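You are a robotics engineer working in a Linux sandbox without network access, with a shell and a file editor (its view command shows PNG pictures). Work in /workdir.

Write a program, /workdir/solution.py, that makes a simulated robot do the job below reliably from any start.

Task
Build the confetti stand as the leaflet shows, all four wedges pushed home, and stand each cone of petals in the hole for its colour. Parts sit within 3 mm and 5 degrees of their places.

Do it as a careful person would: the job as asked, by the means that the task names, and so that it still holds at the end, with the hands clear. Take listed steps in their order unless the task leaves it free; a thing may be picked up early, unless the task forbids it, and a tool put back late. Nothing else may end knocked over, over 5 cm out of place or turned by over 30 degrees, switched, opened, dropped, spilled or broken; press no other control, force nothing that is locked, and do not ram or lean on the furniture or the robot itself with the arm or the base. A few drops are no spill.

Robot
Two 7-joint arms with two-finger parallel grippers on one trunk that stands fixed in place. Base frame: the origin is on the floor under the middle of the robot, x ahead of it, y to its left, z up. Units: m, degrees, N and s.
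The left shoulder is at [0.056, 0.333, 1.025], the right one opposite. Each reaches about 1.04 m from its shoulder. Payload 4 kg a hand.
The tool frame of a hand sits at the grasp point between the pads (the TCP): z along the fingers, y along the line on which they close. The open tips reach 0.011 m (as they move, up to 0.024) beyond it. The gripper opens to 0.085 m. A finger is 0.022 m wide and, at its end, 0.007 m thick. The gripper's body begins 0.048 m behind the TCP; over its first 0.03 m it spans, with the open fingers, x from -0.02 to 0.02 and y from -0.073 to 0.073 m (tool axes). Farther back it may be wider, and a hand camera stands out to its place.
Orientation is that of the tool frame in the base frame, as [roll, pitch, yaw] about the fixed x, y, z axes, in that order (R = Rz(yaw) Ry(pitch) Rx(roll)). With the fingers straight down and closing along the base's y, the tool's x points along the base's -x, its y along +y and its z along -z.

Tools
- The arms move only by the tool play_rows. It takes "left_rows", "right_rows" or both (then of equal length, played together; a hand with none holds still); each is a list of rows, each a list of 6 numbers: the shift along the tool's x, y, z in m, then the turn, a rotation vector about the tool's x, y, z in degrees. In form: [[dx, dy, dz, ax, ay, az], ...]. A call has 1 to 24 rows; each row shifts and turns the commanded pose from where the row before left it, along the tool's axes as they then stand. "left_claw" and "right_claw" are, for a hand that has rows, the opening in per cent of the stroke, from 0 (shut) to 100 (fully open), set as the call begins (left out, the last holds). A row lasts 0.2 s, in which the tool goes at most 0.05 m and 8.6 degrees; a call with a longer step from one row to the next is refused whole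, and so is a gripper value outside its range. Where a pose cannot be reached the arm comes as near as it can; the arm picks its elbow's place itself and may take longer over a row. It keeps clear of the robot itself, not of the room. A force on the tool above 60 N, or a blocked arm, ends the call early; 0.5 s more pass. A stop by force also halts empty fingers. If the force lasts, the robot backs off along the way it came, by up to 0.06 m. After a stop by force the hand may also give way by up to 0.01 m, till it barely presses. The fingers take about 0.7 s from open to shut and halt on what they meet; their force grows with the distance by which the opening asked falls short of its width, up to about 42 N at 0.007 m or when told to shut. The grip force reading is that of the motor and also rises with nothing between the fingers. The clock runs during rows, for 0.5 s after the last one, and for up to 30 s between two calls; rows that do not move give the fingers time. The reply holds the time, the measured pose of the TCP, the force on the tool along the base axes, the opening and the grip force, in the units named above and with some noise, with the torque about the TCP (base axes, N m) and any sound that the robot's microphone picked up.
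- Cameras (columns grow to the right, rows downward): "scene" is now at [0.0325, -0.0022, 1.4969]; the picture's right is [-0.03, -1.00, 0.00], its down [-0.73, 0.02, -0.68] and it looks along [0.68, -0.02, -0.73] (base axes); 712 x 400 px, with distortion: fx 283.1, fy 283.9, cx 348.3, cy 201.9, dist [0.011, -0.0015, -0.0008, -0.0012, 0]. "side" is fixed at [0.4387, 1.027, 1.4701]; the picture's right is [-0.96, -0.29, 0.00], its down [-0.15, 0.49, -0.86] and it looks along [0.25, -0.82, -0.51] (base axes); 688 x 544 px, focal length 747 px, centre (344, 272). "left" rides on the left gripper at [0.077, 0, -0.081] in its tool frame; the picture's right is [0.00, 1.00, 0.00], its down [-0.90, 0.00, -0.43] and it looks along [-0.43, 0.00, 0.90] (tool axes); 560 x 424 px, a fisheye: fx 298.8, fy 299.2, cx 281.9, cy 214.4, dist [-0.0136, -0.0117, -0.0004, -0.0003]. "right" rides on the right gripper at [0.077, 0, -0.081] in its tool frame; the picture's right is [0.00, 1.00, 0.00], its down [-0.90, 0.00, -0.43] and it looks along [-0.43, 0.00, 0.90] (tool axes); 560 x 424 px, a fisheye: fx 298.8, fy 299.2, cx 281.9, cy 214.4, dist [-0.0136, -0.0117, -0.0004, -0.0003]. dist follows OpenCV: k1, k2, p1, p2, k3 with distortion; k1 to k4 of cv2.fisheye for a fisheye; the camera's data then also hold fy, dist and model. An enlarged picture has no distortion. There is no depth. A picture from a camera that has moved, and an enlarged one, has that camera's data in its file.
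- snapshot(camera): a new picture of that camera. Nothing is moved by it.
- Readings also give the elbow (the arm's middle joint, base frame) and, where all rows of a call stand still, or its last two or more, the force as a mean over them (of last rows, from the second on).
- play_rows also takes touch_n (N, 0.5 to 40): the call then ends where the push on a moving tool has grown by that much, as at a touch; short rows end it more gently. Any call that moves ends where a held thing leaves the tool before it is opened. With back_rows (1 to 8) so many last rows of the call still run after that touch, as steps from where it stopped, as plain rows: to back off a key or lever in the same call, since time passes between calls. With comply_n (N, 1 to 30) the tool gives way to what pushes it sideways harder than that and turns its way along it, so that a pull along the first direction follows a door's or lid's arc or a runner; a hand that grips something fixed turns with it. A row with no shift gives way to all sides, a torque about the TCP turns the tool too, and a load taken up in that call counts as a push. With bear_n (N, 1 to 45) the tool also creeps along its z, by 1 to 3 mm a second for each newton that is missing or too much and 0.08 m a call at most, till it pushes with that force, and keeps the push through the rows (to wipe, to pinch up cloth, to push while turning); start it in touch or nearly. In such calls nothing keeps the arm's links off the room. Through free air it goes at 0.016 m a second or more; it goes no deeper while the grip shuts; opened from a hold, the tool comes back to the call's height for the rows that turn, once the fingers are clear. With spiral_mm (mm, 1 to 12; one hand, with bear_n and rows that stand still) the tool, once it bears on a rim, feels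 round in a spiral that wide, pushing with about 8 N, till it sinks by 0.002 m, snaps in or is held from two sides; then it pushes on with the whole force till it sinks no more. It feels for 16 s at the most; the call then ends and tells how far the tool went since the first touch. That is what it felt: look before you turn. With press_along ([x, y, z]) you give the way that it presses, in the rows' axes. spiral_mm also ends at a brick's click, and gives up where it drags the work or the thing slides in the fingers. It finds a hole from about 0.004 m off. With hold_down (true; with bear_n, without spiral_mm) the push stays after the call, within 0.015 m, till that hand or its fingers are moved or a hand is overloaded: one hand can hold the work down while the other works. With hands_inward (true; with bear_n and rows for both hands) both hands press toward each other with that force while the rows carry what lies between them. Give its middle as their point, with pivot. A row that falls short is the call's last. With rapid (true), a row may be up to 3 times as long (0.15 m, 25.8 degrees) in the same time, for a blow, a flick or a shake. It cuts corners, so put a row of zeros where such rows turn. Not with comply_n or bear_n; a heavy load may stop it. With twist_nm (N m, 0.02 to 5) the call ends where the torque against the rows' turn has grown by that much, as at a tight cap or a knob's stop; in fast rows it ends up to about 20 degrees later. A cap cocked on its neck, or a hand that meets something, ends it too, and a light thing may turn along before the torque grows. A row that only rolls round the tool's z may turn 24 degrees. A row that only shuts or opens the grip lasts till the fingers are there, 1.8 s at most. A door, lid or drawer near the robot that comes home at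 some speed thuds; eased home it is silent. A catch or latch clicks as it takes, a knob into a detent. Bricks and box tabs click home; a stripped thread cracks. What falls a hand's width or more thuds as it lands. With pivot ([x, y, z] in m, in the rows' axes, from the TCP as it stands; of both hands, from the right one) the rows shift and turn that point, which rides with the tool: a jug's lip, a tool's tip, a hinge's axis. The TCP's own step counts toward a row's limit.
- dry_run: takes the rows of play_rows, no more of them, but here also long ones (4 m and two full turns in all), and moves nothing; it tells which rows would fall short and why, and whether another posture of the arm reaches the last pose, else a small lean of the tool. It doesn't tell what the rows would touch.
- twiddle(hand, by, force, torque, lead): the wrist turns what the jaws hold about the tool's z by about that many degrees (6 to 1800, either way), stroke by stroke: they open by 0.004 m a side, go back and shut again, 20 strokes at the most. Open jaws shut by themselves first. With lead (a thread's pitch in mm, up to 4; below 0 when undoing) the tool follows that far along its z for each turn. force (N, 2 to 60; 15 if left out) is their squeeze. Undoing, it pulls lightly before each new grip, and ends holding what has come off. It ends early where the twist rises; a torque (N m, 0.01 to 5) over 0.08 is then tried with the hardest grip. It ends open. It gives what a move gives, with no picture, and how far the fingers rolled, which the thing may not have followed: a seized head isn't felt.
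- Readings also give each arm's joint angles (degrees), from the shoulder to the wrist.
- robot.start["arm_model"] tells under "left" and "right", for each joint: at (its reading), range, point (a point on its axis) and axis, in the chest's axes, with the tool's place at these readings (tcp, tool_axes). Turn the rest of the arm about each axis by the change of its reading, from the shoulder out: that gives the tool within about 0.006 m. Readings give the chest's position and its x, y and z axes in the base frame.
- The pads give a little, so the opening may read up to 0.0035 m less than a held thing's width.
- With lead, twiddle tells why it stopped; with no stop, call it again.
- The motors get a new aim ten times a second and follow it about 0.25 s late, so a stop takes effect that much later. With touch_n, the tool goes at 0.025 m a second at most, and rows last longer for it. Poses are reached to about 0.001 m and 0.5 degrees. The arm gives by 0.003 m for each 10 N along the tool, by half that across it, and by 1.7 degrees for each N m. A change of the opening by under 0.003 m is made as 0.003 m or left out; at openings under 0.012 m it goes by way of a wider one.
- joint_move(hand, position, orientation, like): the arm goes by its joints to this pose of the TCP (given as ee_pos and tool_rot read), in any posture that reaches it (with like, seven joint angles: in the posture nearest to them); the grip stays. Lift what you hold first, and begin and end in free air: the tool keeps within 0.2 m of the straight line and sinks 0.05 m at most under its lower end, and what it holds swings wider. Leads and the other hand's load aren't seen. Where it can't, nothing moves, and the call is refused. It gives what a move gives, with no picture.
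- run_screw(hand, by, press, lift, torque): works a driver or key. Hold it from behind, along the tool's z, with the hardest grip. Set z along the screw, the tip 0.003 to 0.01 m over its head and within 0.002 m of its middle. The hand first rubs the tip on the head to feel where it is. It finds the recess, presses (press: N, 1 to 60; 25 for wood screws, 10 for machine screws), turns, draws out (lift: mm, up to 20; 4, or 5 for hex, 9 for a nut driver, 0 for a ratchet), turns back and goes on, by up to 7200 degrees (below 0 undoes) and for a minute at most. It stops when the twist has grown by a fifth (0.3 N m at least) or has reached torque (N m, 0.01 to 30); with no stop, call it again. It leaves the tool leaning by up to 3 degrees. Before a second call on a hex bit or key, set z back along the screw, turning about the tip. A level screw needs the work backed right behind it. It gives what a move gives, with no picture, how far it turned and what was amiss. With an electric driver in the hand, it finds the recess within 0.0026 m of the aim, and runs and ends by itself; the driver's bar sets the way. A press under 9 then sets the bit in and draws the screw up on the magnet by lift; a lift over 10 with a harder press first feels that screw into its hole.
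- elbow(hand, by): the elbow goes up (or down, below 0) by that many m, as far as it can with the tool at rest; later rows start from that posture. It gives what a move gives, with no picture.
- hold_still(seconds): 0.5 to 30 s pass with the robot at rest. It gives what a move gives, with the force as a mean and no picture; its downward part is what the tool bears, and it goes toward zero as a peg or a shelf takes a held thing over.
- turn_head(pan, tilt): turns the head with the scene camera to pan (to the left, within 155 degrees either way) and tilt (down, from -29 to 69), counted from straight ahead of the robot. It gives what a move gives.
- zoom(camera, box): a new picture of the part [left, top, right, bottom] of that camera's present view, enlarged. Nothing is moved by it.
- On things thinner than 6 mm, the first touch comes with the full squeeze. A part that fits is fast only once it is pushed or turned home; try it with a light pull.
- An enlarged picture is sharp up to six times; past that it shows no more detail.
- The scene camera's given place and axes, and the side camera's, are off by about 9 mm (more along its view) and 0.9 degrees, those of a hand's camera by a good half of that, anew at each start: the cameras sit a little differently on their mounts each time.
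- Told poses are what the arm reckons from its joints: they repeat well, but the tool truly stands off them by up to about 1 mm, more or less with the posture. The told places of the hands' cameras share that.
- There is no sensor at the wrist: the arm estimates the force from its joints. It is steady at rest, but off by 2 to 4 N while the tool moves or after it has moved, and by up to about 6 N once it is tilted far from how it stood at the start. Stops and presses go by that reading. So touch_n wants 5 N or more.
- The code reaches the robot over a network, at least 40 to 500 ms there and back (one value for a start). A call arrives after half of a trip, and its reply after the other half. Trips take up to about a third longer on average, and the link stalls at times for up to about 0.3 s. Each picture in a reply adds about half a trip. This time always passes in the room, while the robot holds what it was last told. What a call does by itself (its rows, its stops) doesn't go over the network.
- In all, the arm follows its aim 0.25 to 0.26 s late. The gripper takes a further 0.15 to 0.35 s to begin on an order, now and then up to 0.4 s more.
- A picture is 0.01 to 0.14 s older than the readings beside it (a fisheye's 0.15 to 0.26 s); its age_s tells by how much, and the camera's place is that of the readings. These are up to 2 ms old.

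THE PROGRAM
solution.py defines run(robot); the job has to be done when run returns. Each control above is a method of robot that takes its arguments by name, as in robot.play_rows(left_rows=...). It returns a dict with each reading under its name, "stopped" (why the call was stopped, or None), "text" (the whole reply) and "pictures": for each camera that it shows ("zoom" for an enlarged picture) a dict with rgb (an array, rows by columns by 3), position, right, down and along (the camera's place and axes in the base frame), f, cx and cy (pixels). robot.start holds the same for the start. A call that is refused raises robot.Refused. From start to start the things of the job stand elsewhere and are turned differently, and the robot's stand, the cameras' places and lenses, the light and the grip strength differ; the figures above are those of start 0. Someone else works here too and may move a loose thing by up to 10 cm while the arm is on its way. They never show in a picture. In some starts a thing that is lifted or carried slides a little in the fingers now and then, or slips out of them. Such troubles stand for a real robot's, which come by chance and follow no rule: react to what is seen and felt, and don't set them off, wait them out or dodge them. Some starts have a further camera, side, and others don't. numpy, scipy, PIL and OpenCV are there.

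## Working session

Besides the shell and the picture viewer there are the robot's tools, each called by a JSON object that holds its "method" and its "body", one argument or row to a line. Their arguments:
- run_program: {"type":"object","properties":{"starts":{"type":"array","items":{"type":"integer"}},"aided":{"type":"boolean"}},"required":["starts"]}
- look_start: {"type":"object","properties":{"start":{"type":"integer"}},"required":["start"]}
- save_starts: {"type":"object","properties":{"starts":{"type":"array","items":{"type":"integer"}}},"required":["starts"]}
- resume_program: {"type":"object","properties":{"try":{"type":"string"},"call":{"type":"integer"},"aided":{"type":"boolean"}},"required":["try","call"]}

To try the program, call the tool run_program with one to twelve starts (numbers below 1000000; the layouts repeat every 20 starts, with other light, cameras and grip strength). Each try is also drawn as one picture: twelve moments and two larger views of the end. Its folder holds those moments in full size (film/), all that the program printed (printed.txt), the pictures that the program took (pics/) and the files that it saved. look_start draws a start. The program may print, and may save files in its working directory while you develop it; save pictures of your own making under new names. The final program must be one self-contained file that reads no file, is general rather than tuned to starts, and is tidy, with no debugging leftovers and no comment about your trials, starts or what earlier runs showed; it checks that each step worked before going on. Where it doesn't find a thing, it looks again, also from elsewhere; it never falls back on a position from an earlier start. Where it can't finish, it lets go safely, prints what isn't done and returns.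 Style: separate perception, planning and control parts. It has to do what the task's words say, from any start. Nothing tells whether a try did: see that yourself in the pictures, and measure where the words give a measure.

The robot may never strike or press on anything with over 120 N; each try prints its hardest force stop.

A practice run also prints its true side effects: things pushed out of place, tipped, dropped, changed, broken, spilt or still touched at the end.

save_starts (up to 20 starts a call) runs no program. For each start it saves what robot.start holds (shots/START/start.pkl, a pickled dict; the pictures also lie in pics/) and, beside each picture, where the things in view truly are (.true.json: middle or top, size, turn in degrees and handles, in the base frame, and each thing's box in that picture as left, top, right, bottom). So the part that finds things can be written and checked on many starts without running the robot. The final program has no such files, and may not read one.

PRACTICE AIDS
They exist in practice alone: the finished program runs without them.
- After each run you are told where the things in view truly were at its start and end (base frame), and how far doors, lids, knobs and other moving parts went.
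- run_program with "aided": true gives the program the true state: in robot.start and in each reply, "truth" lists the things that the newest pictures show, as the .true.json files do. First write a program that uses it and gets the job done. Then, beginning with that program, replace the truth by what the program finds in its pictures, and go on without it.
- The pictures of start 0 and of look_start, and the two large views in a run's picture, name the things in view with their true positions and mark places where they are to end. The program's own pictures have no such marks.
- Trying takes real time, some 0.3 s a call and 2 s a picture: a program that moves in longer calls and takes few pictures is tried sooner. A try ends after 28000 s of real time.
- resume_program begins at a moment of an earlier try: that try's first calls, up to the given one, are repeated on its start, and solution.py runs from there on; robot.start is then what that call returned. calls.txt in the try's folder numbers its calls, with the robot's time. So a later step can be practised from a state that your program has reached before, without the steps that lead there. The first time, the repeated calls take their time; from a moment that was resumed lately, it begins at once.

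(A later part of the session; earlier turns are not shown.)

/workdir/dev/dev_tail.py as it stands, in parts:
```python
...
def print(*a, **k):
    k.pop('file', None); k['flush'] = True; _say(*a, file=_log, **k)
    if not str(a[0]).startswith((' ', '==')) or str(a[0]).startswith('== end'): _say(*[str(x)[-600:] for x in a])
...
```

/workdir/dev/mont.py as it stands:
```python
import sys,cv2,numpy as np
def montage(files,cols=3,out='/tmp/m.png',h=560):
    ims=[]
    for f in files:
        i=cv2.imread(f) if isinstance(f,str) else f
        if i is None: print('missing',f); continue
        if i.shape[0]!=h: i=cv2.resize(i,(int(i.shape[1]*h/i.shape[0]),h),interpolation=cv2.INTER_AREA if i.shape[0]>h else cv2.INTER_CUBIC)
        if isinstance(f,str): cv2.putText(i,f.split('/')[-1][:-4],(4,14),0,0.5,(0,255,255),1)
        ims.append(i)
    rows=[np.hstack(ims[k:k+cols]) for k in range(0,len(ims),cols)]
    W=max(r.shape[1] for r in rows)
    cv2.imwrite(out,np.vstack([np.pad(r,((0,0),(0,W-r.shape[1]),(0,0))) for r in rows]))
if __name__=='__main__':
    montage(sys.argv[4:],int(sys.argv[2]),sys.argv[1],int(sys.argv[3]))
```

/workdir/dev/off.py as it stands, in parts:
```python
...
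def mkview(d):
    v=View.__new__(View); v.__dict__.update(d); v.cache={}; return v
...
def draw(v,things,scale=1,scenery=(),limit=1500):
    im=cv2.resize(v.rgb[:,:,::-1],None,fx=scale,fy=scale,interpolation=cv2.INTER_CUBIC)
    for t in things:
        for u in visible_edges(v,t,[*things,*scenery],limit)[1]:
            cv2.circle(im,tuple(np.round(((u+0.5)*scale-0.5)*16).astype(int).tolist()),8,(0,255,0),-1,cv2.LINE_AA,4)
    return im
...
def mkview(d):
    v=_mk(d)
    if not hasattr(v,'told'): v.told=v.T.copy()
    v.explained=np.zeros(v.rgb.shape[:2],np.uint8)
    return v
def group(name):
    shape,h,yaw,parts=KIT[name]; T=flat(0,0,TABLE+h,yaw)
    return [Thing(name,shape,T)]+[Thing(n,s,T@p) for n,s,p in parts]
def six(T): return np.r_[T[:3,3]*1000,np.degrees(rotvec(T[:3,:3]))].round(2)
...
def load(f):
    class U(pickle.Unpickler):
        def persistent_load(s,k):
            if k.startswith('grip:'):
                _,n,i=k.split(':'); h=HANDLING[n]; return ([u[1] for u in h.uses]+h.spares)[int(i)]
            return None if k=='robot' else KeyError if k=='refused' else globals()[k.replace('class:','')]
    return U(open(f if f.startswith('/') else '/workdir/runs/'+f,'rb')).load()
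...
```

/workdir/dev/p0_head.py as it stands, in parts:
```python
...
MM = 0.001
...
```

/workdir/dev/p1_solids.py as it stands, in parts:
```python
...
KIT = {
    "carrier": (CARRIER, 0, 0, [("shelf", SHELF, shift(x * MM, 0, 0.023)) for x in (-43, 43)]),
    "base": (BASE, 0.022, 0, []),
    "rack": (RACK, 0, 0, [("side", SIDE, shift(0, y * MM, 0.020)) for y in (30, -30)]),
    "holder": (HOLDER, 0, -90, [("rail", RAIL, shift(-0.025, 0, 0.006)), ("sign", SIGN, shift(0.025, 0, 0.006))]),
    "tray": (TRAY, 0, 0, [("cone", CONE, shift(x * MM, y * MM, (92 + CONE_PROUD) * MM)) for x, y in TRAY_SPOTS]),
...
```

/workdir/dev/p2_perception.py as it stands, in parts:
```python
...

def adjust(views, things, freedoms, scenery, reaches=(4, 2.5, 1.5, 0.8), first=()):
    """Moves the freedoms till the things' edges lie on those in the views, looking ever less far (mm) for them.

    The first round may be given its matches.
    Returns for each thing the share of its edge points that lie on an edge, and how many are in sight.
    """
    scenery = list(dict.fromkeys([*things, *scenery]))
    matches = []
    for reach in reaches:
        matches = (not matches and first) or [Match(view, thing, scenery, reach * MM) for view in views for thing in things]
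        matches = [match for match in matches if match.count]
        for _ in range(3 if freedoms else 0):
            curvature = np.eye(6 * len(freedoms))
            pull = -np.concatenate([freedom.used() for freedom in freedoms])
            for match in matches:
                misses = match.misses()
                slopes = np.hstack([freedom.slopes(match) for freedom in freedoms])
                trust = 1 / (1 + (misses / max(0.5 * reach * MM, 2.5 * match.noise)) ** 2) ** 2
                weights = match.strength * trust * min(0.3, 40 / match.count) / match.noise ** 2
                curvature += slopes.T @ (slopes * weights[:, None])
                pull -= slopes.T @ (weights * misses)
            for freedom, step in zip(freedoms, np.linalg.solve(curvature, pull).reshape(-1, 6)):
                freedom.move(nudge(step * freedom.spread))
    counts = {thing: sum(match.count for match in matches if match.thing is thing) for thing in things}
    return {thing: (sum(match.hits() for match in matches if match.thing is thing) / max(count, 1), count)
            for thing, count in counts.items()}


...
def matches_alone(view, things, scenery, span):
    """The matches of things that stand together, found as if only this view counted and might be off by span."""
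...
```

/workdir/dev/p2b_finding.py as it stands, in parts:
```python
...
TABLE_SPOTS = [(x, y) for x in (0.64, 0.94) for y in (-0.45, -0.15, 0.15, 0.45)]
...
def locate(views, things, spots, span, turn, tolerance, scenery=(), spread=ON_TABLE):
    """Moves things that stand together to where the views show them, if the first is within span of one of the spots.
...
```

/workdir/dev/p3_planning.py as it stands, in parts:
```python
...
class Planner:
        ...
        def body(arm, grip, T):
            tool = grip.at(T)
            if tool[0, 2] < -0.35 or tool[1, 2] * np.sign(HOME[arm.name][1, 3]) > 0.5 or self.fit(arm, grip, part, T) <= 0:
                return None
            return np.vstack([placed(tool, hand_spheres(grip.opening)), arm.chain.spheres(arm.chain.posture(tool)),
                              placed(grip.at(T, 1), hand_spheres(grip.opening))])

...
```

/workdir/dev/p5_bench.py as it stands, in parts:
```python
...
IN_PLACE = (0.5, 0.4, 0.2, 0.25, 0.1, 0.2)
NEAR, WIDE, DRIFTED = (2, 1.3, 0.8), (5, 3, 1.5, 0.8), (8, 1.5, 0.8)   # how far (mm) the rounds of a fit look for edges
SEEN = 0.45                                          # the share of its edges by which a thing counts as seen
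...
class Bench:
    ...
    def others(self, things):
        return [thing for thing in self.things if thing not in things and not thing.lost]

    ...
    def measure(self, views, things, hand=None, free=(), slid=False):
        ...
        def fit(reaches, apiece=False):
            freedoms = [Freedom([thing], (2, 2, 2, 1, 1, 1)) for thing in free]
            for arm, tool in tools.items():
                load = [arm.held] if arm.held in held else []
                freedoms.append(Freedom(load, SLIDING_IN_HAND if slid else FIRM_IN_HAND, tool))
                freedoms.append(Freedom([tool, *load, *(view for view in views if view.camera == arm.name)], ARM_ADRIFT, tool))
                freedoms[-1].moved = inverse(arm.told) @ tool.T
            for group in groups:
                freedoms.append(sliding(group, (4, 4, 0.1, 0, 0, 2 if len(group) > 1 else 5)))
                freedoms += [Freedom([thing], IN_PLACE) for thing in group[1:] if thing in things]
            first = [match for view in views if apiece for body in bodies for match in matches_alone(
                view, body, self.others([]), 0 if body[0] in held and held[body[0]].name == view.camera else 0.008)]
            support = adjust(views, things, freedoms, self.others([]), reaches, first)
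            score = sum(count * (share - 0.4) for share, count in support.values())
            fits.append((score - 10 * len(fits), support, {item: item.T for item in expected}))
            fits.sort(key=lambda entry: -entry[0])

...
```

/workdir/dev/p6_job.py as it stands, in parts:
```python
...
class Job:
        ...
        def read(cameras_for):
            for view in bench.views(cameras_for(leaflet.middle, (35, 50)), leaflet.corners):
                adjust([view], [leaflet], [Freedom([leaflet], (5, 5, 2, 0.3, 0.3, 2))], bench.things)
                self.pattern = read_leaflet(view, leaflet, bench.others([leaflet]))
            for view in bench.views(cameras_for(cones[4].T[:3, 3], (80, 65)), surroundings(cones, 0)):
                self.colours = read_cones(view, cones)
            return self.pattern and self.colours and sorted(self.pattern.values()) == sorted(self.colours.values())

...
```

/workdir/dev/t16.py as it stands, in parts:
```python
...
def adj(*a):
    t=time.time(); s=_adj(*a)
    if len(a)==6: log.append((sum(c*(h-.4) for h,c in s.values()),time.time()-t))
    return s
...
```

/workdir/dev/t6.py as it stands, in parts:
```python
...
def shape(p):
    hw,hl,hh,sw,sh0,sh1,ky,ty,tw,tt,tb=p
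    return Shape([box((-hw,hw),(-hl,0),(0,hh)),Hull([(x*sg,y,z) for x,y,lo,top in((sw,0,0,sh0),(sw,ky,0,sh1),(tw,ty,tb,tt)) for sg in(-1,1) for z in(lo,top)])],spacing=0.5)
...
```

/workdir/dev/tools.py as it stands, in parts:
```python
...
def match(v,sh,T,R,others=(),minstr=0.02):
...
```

```bash
cd /workdir/dev; python3 - <<'EOF'
s = open('p2_perception.py').read()
s = s.replace("reaches=(4, 2.5, 1.5, 0.8), first=()):", "reaches=(4, 2.5, 1.5, 0.8), given=()):")
s = s.replace("The first round may be given its matches.", "Given matches are used in all rounds.")
s = s.replace("matches = (not matches and first) or [", "matches = given or [")
s = s.replace("weights = match.strength * trust * min(0.3, 40 / match.count) / match.noise ** 2", "weights = match.strength * trust * min(0.3, 40 / match.count) / max(match.noise, 0.2 * reach * MM) ** 2")
open('p2_perception.py','w').write(s)
s = open('p5_bench.py').read()
a = s.index("            first = [match for view"); b = s.index("            score = sum(count")
s = s[:a] + """            if apiece:
                matches = [match for view in views for body in bodies for match in matches_alone(
                    view, body, self.others([]), 0 if body[0] in held and held[body[0]].name == view.camera else 0.008)]
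                adjust(views, things, freedoms, [], (10, 5, 2.5, 1.2), matches or [])
            support = adjust(views, things, freedoms, self.others([]), reaches)
""" + s[b:]
s = s.replace("(8, 1.5, 0.8)", "(1.5, 0.8)")
open('p5_bench.py','w').write(s)
EOF
sed -i 's/    if len(a)==6: log/    if len(a)==5 and a[4]!=(2,1.2): log/' t16.py
export OMP_NUM_THREADS=1 OPENBLAS_NUM_THREADS=1; (timeout 570 python3 t16.py 0 130 > /tmp/p0.txt &  timeout 570 python3 t16.py 1 130 > /tmp/p1.txt; wait); cat /tmp/p0.txt /tmp/p1.txt
```

```text
s/020_start6/m0429.pkl sign 6 410 [0.24 0.45 0.55 0.55] [0.1  1.   0.55 0.49] 4.6s
s/020_start2/m0231.pkl base 3 1748 [1. 1. 1.] [0.79 1.   0.84] 1.4s
s/020_start2/m0094.pkl base 3 713 [0.82 0.86 0.89] [0.78 1.   0.89] 0.6s
s/020_start9/m0348.pkl wedge 2 212 [1.   0.77 1.  ] [0.19 0.74 0.75] 0.2s
s/020_start9/m0234.pkl shelf 2 212 [0.51 1.   0.72 0.71] [0.52 1.   0.72 0.72] 1.4s
128 each ok [0.305 0.734 0.961 0.297] first two 0.7421875 near+drift 0.9609375 all 0.9921875
s/020_start4/m0374.pkl wedge 3 517 [0.99 0.89 1.  ] [0.37 0.93 0.81] 0.7s
s/020_start4/m0176.pkl shelf 6 1262 [0.9 1.  1.  1. ] [-0.28  0.82  0.89  0.89] 4.3s
s/020_start4/m0190.pkl base 3 1190 [1.   0.98 0.99] [0.79 0.98 0.79] 1.1s
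s/020_start5/m0088.pkl base 3 784 [0.97 1.   0.9 ] [0.68 0.69 0.88] 0.6s
s/020_start4/m0340.pkl wedge 3 604 [1.   0.96 0.99] [0.45 1.   0.79] 0.8s
s/020_start5/m0164.pkl base 3 1255 [1.   0.99 0.99] [0.67 0.99 0.8 ] 1.1s
s/020_start9/m0139.pkl base 3 735 [1.   0.94 0.94] [0.53 0.94 0.7 ] 0.6s
s/020_start4/m0156.pkl shelf 2 207 [0.8  0.73 0.81 1.  ] [0.8  0.73 0.81 0.81] 1.4s
s/020_start5/m0119.pkl base 3 1519 [1. 1. 1.] [0.57 0.97 0.48] 0.9s
s/020_start9/m0227.pkl carrier 2 322 [0.92 0.98 1.  ] [0.43 0.98 0.67] 0.4s
s/020_start7/m0412.pkl base 3 1427 [0.96 1.   0.95] [0.72 0.86 0.87] 1.4s
130 each ok [0.208 0.769 0.923 0.331] first two 0.7692307692307693 near+drift 0.9230769230769231 all 0.9846153846153847
```

```bash
cd /workdir; for r in 019_start1 019_start3 019_start4 020_start0 020_start2 020_start4 020_start5 020_start6 020_start7 020_start8 020_start9; do echo $r; dev/lg $r 0 9999 400 | awk '/^==/{t=$0} /STOP|REFUSED/{print "   " substr(t,4,22) ":" substr($0,1,150)}' | sed -E 's/q=\[[^]]*\]//'; done; dev/lg 020_start6 208 243 170 | grep -v MEAS
```

```text
019_start1
   the left side at call : #58 t=120 r n=9 {'touch_n': 10} p=[784.3 120.2 886.2] F=[1.3 -2.1 -1.5] gap=8.7/42.8  STOP7: touch
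   the right side at call: #84 t=159 r n=9 {'touch_n': 10} p=[809.5 -149.2 884.3] F=[3.3 -3. -1.5] gap=8.7/42.8  STOP6: touch
   the lower right wedge : #315 t=462 r n=3 p=[759. -158.7 888.5] F=[0.4 -1. 0.4] gap=20.9/42.9  STOP1: the held thing left the tool; the commanded pos
019_start3
019_start4
020_start0
   the left side at call : #58 t=120 r n=9 {'touch_n': 10} p=[781.7 116.9 887.3] F=[-0.5 0.3 1.] gap=8.8/41.8  STOP7: touch
   the right side at call: #91 t=161 r n=9 {'touch_n': 10} p=[783.5 -152.9 886.5] F=[0. 1.3 -0.1] gap=8.8/42.1  STOP7: touch
   the sign at call 364 t: #373 t=580 r n=15 p=[610.4 -345.8 1009.3] F=[0.7 1. 1.6] gap=0.0/31.8  STOP14: the held thing left the tool; the commanded po
020_start2
020_start4
020_start5
020_start6
   the sign at call 380 t: #431 t=684 l n=16 p=[649.4 297.8 1034.6] F=[2.7 2.8 0.] gap=40.3/0.6  STOP13: the held thing left the tool; the commanded
020_start7
020_start8
   the front rail at call: #101 t=226 r n=15 p=[656.4 -413. 955.4] F=[-0.1 0.3 -2.2] gap=0.0/22.0  STOP7: the held thing left the tool; the commanded p
020_start9
 #208 t=353 r n=13 p=[670.6 -276.7 932.7] F=[2.8 0.8 1.1] gap=69.6/0.0 q=[-33 56 -17 82 -63 68 91] 
 misplacement shelf [0.43 0.43 26.25] [-0.4 -0.4 26.1 -0.1 0. -0.]
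 #215 t=360 l n=8 p=[724. 34.1 885.] F=[0.9 6.2 -0.8] gap=8.8/32.6 q=[46 67 10 101 -40 -75 -89] 
 misplacement shelf [0.42 0.61 0.69] [0.4 -0.6 0.5 -0.1 0. -0.]
 #222 t=364 l n=3 p=[724. 34.1 885.1] F=[0.9 6.2 -0.7] gap=8.8/31.8 q=[46 67 10 101 -40 -75 -89] 
 misplacement shelf [0.43 0.64 0.63] [0.4 -0.6 0.4 -0.1 -0. -0.]
 #229 t=368 l n=3 p=[723.1 34.9 884.9] F=[3.9 5.4 0.6] gap=8.8/32.2 q=[46 67 10 102 -40 -75 -89] 
 misplacement shelf [0.62 0.33 0.38] [-0.6 0.3 0.1 -0.1 -0. -0.]
 #236 t=371 l n=2 p=[723.1 34.8 883.5] F=[3.3 5.1 -0.1] gap=8.8/32.0 q=[46 67 10 101 -40 -75 -90] 
 #237 t=375 l n=14 {'touch_n': 10} p=[723.1 34.7 851.4] F=[1.2 5.9 1.8] gap=8.8/32.0 q=[45 71 10 99 -40 -77 -91] 
 #238 t=376 l n=1 {'claw': 25.9} p=[723.1 34.8 850.2] F=[1.1 6.2 -0.6] gap=22.4/0.0 q=[45 72 10 99 -40 -77 -91] 
 #239 t=378 l n=6 p=[672.7 37.4 849.7] F=[2. 5.3 -1.5] gap=22.4/0.0 q=[48 71 8 107 -43 -83 -93] 
 misplacement shelf [0.73 0.1 0.93] [-0.5 0.1 -0.5 0.1 0.3 0.]
== the upper right wedge at call 242 t=378 real=662
 #243 t=384 l n=16 p=[713.1 98.7 1034.1] F=[1.9 4.9 -1.8] gap=22.4/0.1 q=[34 29 12 108 -29 -22 -50] 
```

```bash
cd /workdir; dev/lg 020_start8 98 150 200 | grep -v REFIND; echo; dev/lg 020_start0 372 415 200 | grep -v REFIND; python3 - <<'EOF'
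import cv2, numpy as np, glob
fs=sorted(glob.glob('runs/020_start8/f0*.jpg'))[:2]+['runs/020_start8/m0121.jpg']+sorted(glob.glob('runs/020_start0/f0*.jpg'))[1:2]+['runs/020_start0/m0389.jpg']
ims=[cv2.imread(f) for f in fs[1:]]
w=max(r.shape[1] for r in ims)
cv2.imwrite('/tmp/a.png', np.vstack([np.pad(r,((0,0),(0,w-r.shape[1]),(0,0))) for r in ims]))
EOF
```

```text
 #98 t=219 r n=10 {'touch_n': 10} p=[744.5 -412.8 786.8] F=[0.9 0.5 -1.6] gap=23.7/0.1 q=[-13 53 -6 81 -4 23 20] 
 #99 t=221 r n=1 {'claw': 0.0} p=[744.7 -413. 786.1] F=[0.9 0.1 -0.6] gap=4.8/24.1 q=[-13 53 -6 81 -4 23 20] 
 #100 t=223 r n=6 p=[745. -413.3 819.] F=[1.1 -0.4 -2.] gap=4.8/24.5 q=[-13 50 -6 80 -4 27 20] 
 #101 t=226 r n=15 p=[656.4 -413. 955.4] F=[-0.1 0.3 -2.2] gap=0.0/22.0 q=[-17 29 -8 91 -5 36 20] STOP7: the held thing left the tool; the commanded pose is now the heard: thud
the front rail: the rail slipped out of the fingers
 #102 t=228 r n=1 {'claw': 16.5} p=[656.7 -413.1 955.7] F=[0.5 -0.1 -0.7] gap=14.0/0.1 q=[-17 29 -8 91 -5 36 20] 
 #103 t=230 r n=6 p=[539.2 -460.3 1070.2] F=[0.7 0.2 -1.7] gap=14.0/0.1 q=[-22 15 -4 86 -4 64 19] 
 MEASURE #110 ['s'] wedge:0.96/323
 MEASURE #111 ['s'] wedge:0.85/342
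 MEASURE #112 ['s'] wedge:0.95/332
 MEASURE #113 ['s'] wedge:0.99/323
 #115 t=250 r n=7 p=[600.9 -412.3 1088.6] F=[0.5 0. -1.5] gap=14.0/0.0 q=[-16 16 -6 84 -3 56 12] 
 FALLEN 1 rail 0.75 [743.4 -415.2 746. -4.5 -2.9 -83.9] ['scene', 'right'] (1s)
 SEEK rail True (7s)
 RECOVERED rail[742.5 -413.6 746.1 -1.5 -0.2 -84.] moved 13
 PICK rail ('right', array([0. , -10. , 40. , -113.4, -113.4, -25.1]), array([742.5, -413.6, 746.1, -1.5, -0.2, -84.])) (0s)
 #119 t=256 r n=11 {'claw': 28.2} p=[734.1 -412.9 841.2] F=[-0.4 -0.3 -0.1] gap=23.9/0.1 q=[-13 47 -6 81 -1 29 17] 
 MEASURE #121 ['s', 'r'] rail:0.58/589[-0.2 0.6 0. -0. 0. -0.1]
 #122 t=259 r n=3 p=[734. -412.8 819.1] F=[1. 0.4 -0.9] gap=23.9/0.0 q=[-13 49 -7 82 -1 26 17] 
 #123 t=262 r n=10 {'touch_n': 10} p=[733.8 -414. 786.3] F=[-1.2 0.1 -0.5] gap=23.9/0.1 q=[-13 52 -7 83 -1 22 18] 
 #124 t=264 r n=1 {'claw': 0.0} p=[733.9 -414. 786.7] F=[-1.2 0. -0.6] gap=0.0/21.8 q=[-13 52 -7 83 -1 22 18] 
 #125 t=265 r n=1 {'claw': 28.2} p=[733.9 -414. 786.6] F=[-1. -0.1 -0.6] gap=23.9/0.0 q=[-13 52 -7 83 -1 22 18] 
the front rail: the fingers did not close on the rail
 #126 t=268 r n=6 p=[709.5 -416.3 842.] F=[0.3 0.4 -1.3] gap=23.9/0.0 q=[-15 44 -7 86 -1 26 18] 
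 #127 t=270 r n=9 p=[539.3 -459.7 1070.3] F=[0.4 0.1 -0.3] gap=23.9/0.1 q=[-22 15 -6 86 -3 64 18] 
 MEASURE #134 ['s'] wedge:0.97/323
 MEASURE #135 ['s'] wedge:0.86/342
 MEASURE #136 ['s'] wedge:0.94/332
 MEASURE #137 ['s'] wedge:0.99/323
 #139 t=290 r n=8 p=[632.3 -411.8 1088.3] F=[1.5 0.4 -1.9] gap=23.9/0.0 q=[-15 20 -7 78 -2 58 10] 
 FALLEN 2 rail 0.83 [735.5 -395.4 748.4 3.4 3.5 -83.9] ['scene', 'right'] (1s)
 SEEK rail True (8s)
 RECOVERED rail[735.5 -395.3 748.5 3.5 3.4 -83.7] moved 20
 PICK rail ('right', array([0. , -10. , 40. , -113.4, -113.4, -25.1]), array([735.5, -395.3, 748.5, 3.5, 3.4, -83.7])) (0s)
 #143 t=296 r n=11 {'claw': 28.2} p=[725.9 -405.4 842.4] F=[-0.2 1.4 -0.6] gap=23.9/0.1 q=[-18 47 -12 82 -6 29 22] 
 MEASURE #145 ['s', 'r'] rail:0.63/722
 #146 t=299 r n=3 p=[725.8 -402.3 821.6] F=[-0.1 0.5 0.] gap=23.9/0.2 q=[-18 49 -12 83 -6 26 22] 
 #147 t=302 r n=10 {'touch_n': 10} p=[725.5 -399.6 789.2] F=[0.7 0.7 0.2] gap=23.9/0.0 q=[-18 52 -12 84 -6 22 22] 
 #148 t=303 r n=1 {'claw': 0.0} p=[725.5 -399.6 789.3] F=[0.7 0.7 0.2] gap=0.0/21.2 q=[-18 52 -12 84 -6 22 22] 
 #149 t=305 r n=1 {'claw': 28.2} p=[725.5 -399.5 789.3] F=[0.6 0.8 0.2] gap=23.9/0.0 q=[-18 52 -12 84 -6 22 22] 
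the front rail: the fingers did not close on the rail
 #150 t=307 r n=6 p=[700.5 -407. 843.7] F=[0.1 0.5 -1.7] gap=23.9/0.1 q=[-20 44 -13 88 -6 26 22] 

 #372 t=576 r n=6 p=[610.6 -451.5 830.9] F=[0. 0.4 0.] gap=4.8/39.1 q=[-6 36 11 108 -35 14 37] 
 #373 t=580 r n=15 p=[610.4 -345.8 1009.3] F=[0.7 1. 1.6] gap=0.0/31.8 q=[4 20 17 95 -25 46 46] STOP14: the held thing left the tool; the commanded pose is now th heard: thud, thud
the sign: the sign slipped out of the fingers
 #374 t=581 r n=1 {'claw': 16.5} p=[610.3 -346. 1009.2] F=[0.6 1. 1.3] gap=14.0/0.0 q=[4 20 17 95 -25 46 46] 
 #375 t=582 r n=5 p=[539.8 -459.5 1069.8] F=[0.7 0.6 1.4] gap=14.0/0.0 q=[2 16 27 87 -14 66 28] 
 #383 t=595 r n=7 p=[581.9 -390.9 1087.9] F=[0.9 -0.1 1.] gap=14.0/0.0 q=[10 13 24 89 -12 56 17] 
 FALLEN 1 sign 0.68 [679.4 -463.2 748. -4.2 -3.8 -99.2] ['scene', 'right'] (1s)
 SEEK sign True (7s)
 RECOVERED carrier[574.6 -22.7 740. 0. 0. -3.7] moved 3 sign[678.1 -461.8 749.1 -3.6 3. 81.] moved 17
 PICK sign None (0s)
 PICK_TO_PASS sign ('right', array([0. , 85. , 52. , 113.4, -113.4, 25.1]), array([678.1, -461.8, 749.1, -3.6, 3. , 81.])) (2s)
 #387 t=601 r n=11 {'claw': 28.2} p=[593.7 -440.6 854.5] F=[-0.5 0.1 1.9] gap=24.0/0.1 q=[1 32 16 112 -26 12 26] 
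 MEASURE #389 ['s', 'r'] sign:0.54/614[-0.1 1.4 -0. 0. 0. -0.]
 #390 t=603 r n=3 p=[592.4 -443.4 833.] F=[-1.5 1.6 -0.5] gap=24.0/0.0 q=[-2 34 13 113 -26 9 27] 
 #391 t=606 r n=10 {'touch_n': 10} p=[592. -445.7 800.5] F=[-0.2 -0.6 -0.2] gap=24.0/0.0 q=[-6 38 7 114 -27 3 28] 
 #392 t=607 r n=1 {'claw': 0.0} p=[592. -445.8 800.5] F=[-0.3 -0.6 -0.2] gap=0.0/33.9 q=[-6 38 7 114 -27 3 28] 
 #393 t=608 r n=1 {'claw': 28.2} p=[592. -445.8 800.5] F=[-0.3 -0.6 -0.2] gap=24.0/0.0 q=[-6 38 7 114 -27 3 28] 
the sign: the fingers did not close on the sign
 #394 t=610 r n=6 p=[566.8 -438.2 854.6] F=[-0.5 0.5 0.1] gap=24.0/0.1 q=[0 29 14 117 -25 10 26] 
 #395 t=612 r n=7 p=[540. -460.7 1070.2] F=[0.9 0.4 0.2] gap=24.0/0.1 q=[-1 16 24 86 -13 65 27] 
 #403 t=625 r n=6 p=[565.4 -458.9 1088.9] F=[-0.6 1. 2.1] gap=24.0/0.1 q=[-1 13 23 89 -16 58 28] 
 FALLEN 2 sign 0.47 [662.9 -465.2 747.5 -2.5 1.9 80.7] ['scene', 'right'] (1s)
 FALLEN 3 sign 0.68 [694. -413.2 751.5 53.5 -63. 67.6] ['scene', 'right'] (49s)
 SEEK sign True (70s)
 RECOVERED sign[694. -412.4 753. 55.3 -65.1 66.5] moved 52
 PICK sign None (0s)
 PICK_TO_PASS sign None (1s)
the sign: the hands can't get at the part
 #407 t=657 r n=3 p=[540.8 -460.3 1070.1] F=[0.6 -1.1 1.7] gap=24.0/0.1 q=[1 16 26 87 -14 66 27] 
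 MEASURE #414 ['s'] sign:0.64/286[-0. 0.8 0.1 0. 0. 0.]
 RECOVERED
 PICK sign None (0s)
 PICK_TO_PASS sign None (1s)
the sign: the hands can't get at the part
```

View /tmp/a.png

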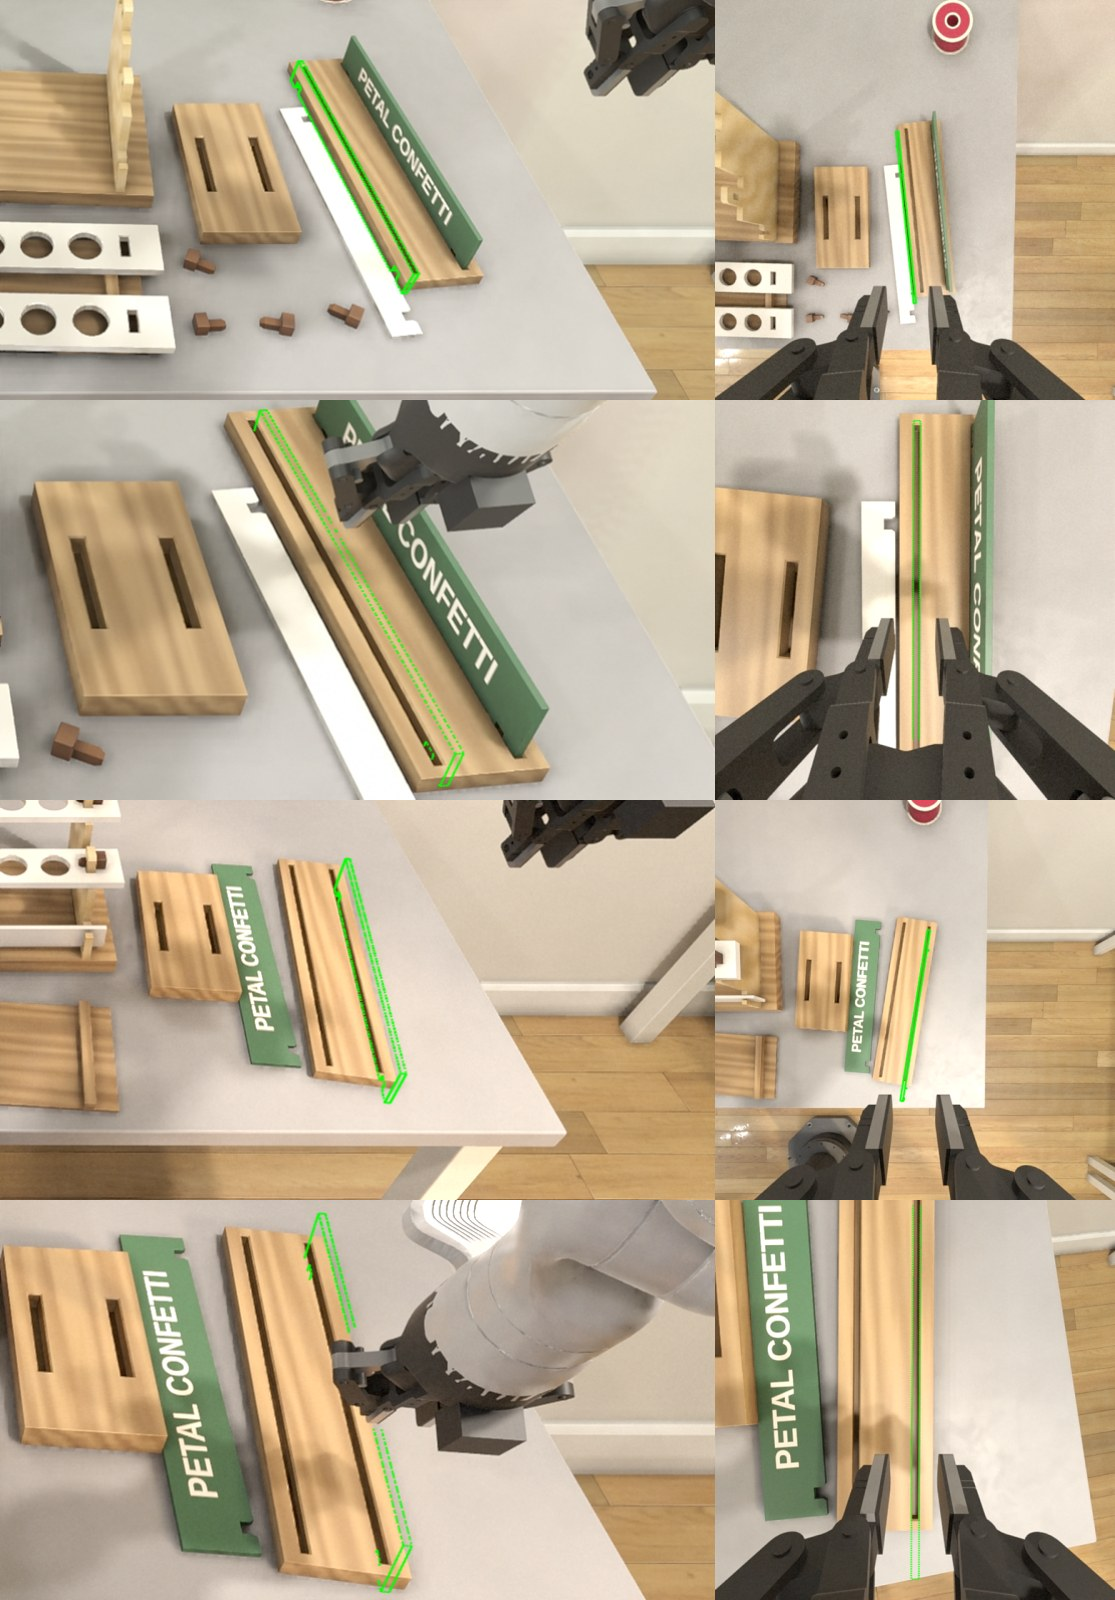

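```bash
cd /workdir; dev/lg 020_start2 0 12 170; echo; dev/lg 020_start4 0 14 170; echo; dev/lg 020_start9 33 51 170; ls runs/020_start2/v00* | head -3
```

```text
== finding the kit at call 0 t=0 real=0
 #1 t=1 l n=2 p=[480.6 253.2 1070.] F=[1.2 1.6 -0.2] gap=85.2/0.0 q=[-9 18 -27 82 8 81 162] 
 #2 t=4 l n=10 p=[481.2 252.4 1070.3] F=[1.3 1.2 -0.6] gap=85.2/0.0 q=[47 21 54 84 -16 84 25] 
 #3 t=5 r n=1 p=[446.5 -109.2 1071.4] F=[-0.1 0. 0.2] gap=85.2/0.1 q=[13 20 -25 79 9 83 142] 
 #4 t=8 r n=10 p=[446.4 -109.3 1071.1] F=[-0.3 -0.2 0.2] gap=85.2/0.2 q=[70 27 65 81 -24 87 31] 
 #5 t=10 l n=7 p=[539.7 460.3 1069.8] F=[-1.1 0. -0.2] gap=85.2/0.1 q=[21 21 57 87 -27 70 39] 
 #6 t=13 joint l n=0 p=[539.5 460.4 1070.2] F=[-0.9 0.3 0.1] gap=85.2/0.1 q=[-16 16 3 86 -6 65 20] 
 #7 t=16 r n=10 p=[539.2 -460.5 1069.8] F=[0.1 -0.3 -2.1] gap=85.2/0.1 q=[28 25 71 88 -35 73 46] 
 #8 t=20 joint r n=0 p=[540.4 -459.9 1070.1] F=[-0.6 0.5 -1.2] gap=85.2/0.1 q=[-16 16 3 86 -6 65 20] 
finding the kit: the leaflet is not to be seen
 RECOVERED

== finding the kit at call 0 t=0 real=0
 #1 t=1 l n=2 p=[493.6 229.4 1070.3] F=[-0.9 -2.9 -1.7] gap=85.0/0.0 q=[-18 25 -49 78 19 84 150] 
 #2 t=4 l n=10 p=[493.2 229.5 1070.2] F=[-1.5 -2.1 -0.9] gap=85.0/0.1 q=[55 28 68 81 -26 88 42] 
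 #3 t=5 r n=3 p=[516. -170.2 1070.7] F=[1.7 -1.8 -2.6] gap=85.0/0.2 q=[-7 30 -46 70 21 88 144] 
 #4 t=7 r n=10 p=[516.2 -170.1 1069.8] F=[1.2 0.2 0.] gap=85.0/0.0 q=[49 29 52 73 -23 89 36] 
 #5 t=10 l n=7 p=[540. 460.3 1069.7] F=[-0.9 -1.9 0.1] gap=85.0/0.0 q=[29 27 73 87 -36 75 47] 
 #6 t=13 joint l n=0 p=[540.4 460.1 1070.5] F=[-1.8 -2.4 -0.7] gap=85.0/0.1 q=[-16 16 4 86 -6 65 21] 
 #7 t=16 r n=9 p=[540. -460.5 1070.9] F=[1.2 -0.4 -0.3] gap=85.0/0.2 q=[25 23 64 87 -31 72 42] 
 #8 t=19 joint r n=0 p=[539.4 -460.1 1070.6] F=[-0.5 -0.9 -1.5] gap=85.0/0.1 q=[-16 15 3 86 -6 65 21] 
finding the kit: no free way for the right arm
 RECOVERED

 #45 t=104 r n=15 p=[614.5 -250.4 1117.4] F=[-0.9 2.2 0.9] gap=85.0/0.1 q=[39 44 23 48 32 101 -71] 
 #46 t=109 r n=14 p=[583.8 -116. 994.1] F=[-1.8 2.7 0.5] gap=85.0/0.0 q=[60 60 28 57 38 94 -116] 
 #48 t=112 l n=10 p=[529.8 371.7 1125.1] F=[-0.4 0.8 -1.3] gap=85.0/0.0 q=[-21 10 -4 86 -18 70 56] 
finding the kit: the cones' colours don't match the leaflet's
 #50 t=114 l n=7 p=[540.4 460.2 1069.7] F=[1.4 0.8 -1.7] gap=85.0/0.1 q=[-16 15 3 86 -6 64 21] 
 #51 t=118 r n=17 p=[539.1 -460.4 1069.6] F=[0.2 0.4 0.4] gap=85.0/0.2 q=[-28 16 -13 86 -1 64 16] 
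 RECOVERED wedge?[1019.1 220.4 740. 0. 0. -3.3] moved 0
runs/020_start2/v0011.pkl
runs/020_start2/v0014.pkl
runs/020_start2/v0015.pkl
```

```bash
cd /workdir/dev; cat > t17.py <<'EOF'
from off import *
ims=[]
for s in sys.argv[1:]:
    v=mkview(pickle.load(open(sorted(glob.glob(f'/workdir/runs/{s}/v00*.pkl'))[0],'rb')))
    al=[]
    for name in KIT:
        g=group(name); t=time.time()
        sh=locate([v],g,TABLE_SPOTS,0.16,45,0.008,spread=(20,20,8,0.8,0.8,5))
        print(s,name,round(float(sh),2),six(g[0].T).round(),f'{time.time()-t:.0f}s'); al+=g
    ims.append(draw(v,al,1))
cv2.imwrite('/tmp/a.png',np.vstack(ims))
EOF
python3 t17.py 020_start2 020_start4 020_start9
```

```text
020_start2 carrier 0.79 [595. -53. 744.  -0.  -0.  -0.] 4s
020_start2 base 0.87 [791. -20. 768.   0.  -0.   1.] 4s
020_start2 rack 0.75 [ 782. -290.  744.   -0.   -1.    4.] 4s
020_start2 holder 0.76 [ 672. -435.  748.    1.    0.  -99.] 3s
020_start2 tray 0.79 [685. 327. 746.  -0.  -0.  22.] 8s
020_start2 leaflet 0.36 [981. 250. 750.   0.  -0. -17.] 7s
020_start4 carrier 0.52 [566. -26. 741.   0.   1.   3.] 4s
020_start4 base 0.74 [777. -30. 758.  -1.   2.   3.] 4s
020_start4 rack 0.73 [ 760. -294.  719.   -1.    0.    0.] 4s
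020_start4 holder 0.76 [ 712. -442.  736.   -2.    1.  -89.] 3s
020_start4 tray 0.79 [672. 340. 714.  -1.   1.  20.] 8s
020_start4 leaflet 0.42 [915. 297. 748.  -1.  -0.  -3.] 6s
020_start9 carrier 0.69 [609.  17. 745.   0.  -1.   2.] 4s
020_start9 base 0.74 [823.   2. 770.   0.   0.  -1.] 4s
020_start9 rack 0.71 [ 835. -250.  743.    0.   -1.    7.] 4s
020_start9 holder 0.73 [ 782. -411.  735.    2.   -1.  -90.] 3s
020_start9 tray 0.75 [662. 321. 746.   0.  -1.   2.] 8s
020_start9 leaflet 0.39 [954. 348. 750.  -0.   0. -11.] 6s
```

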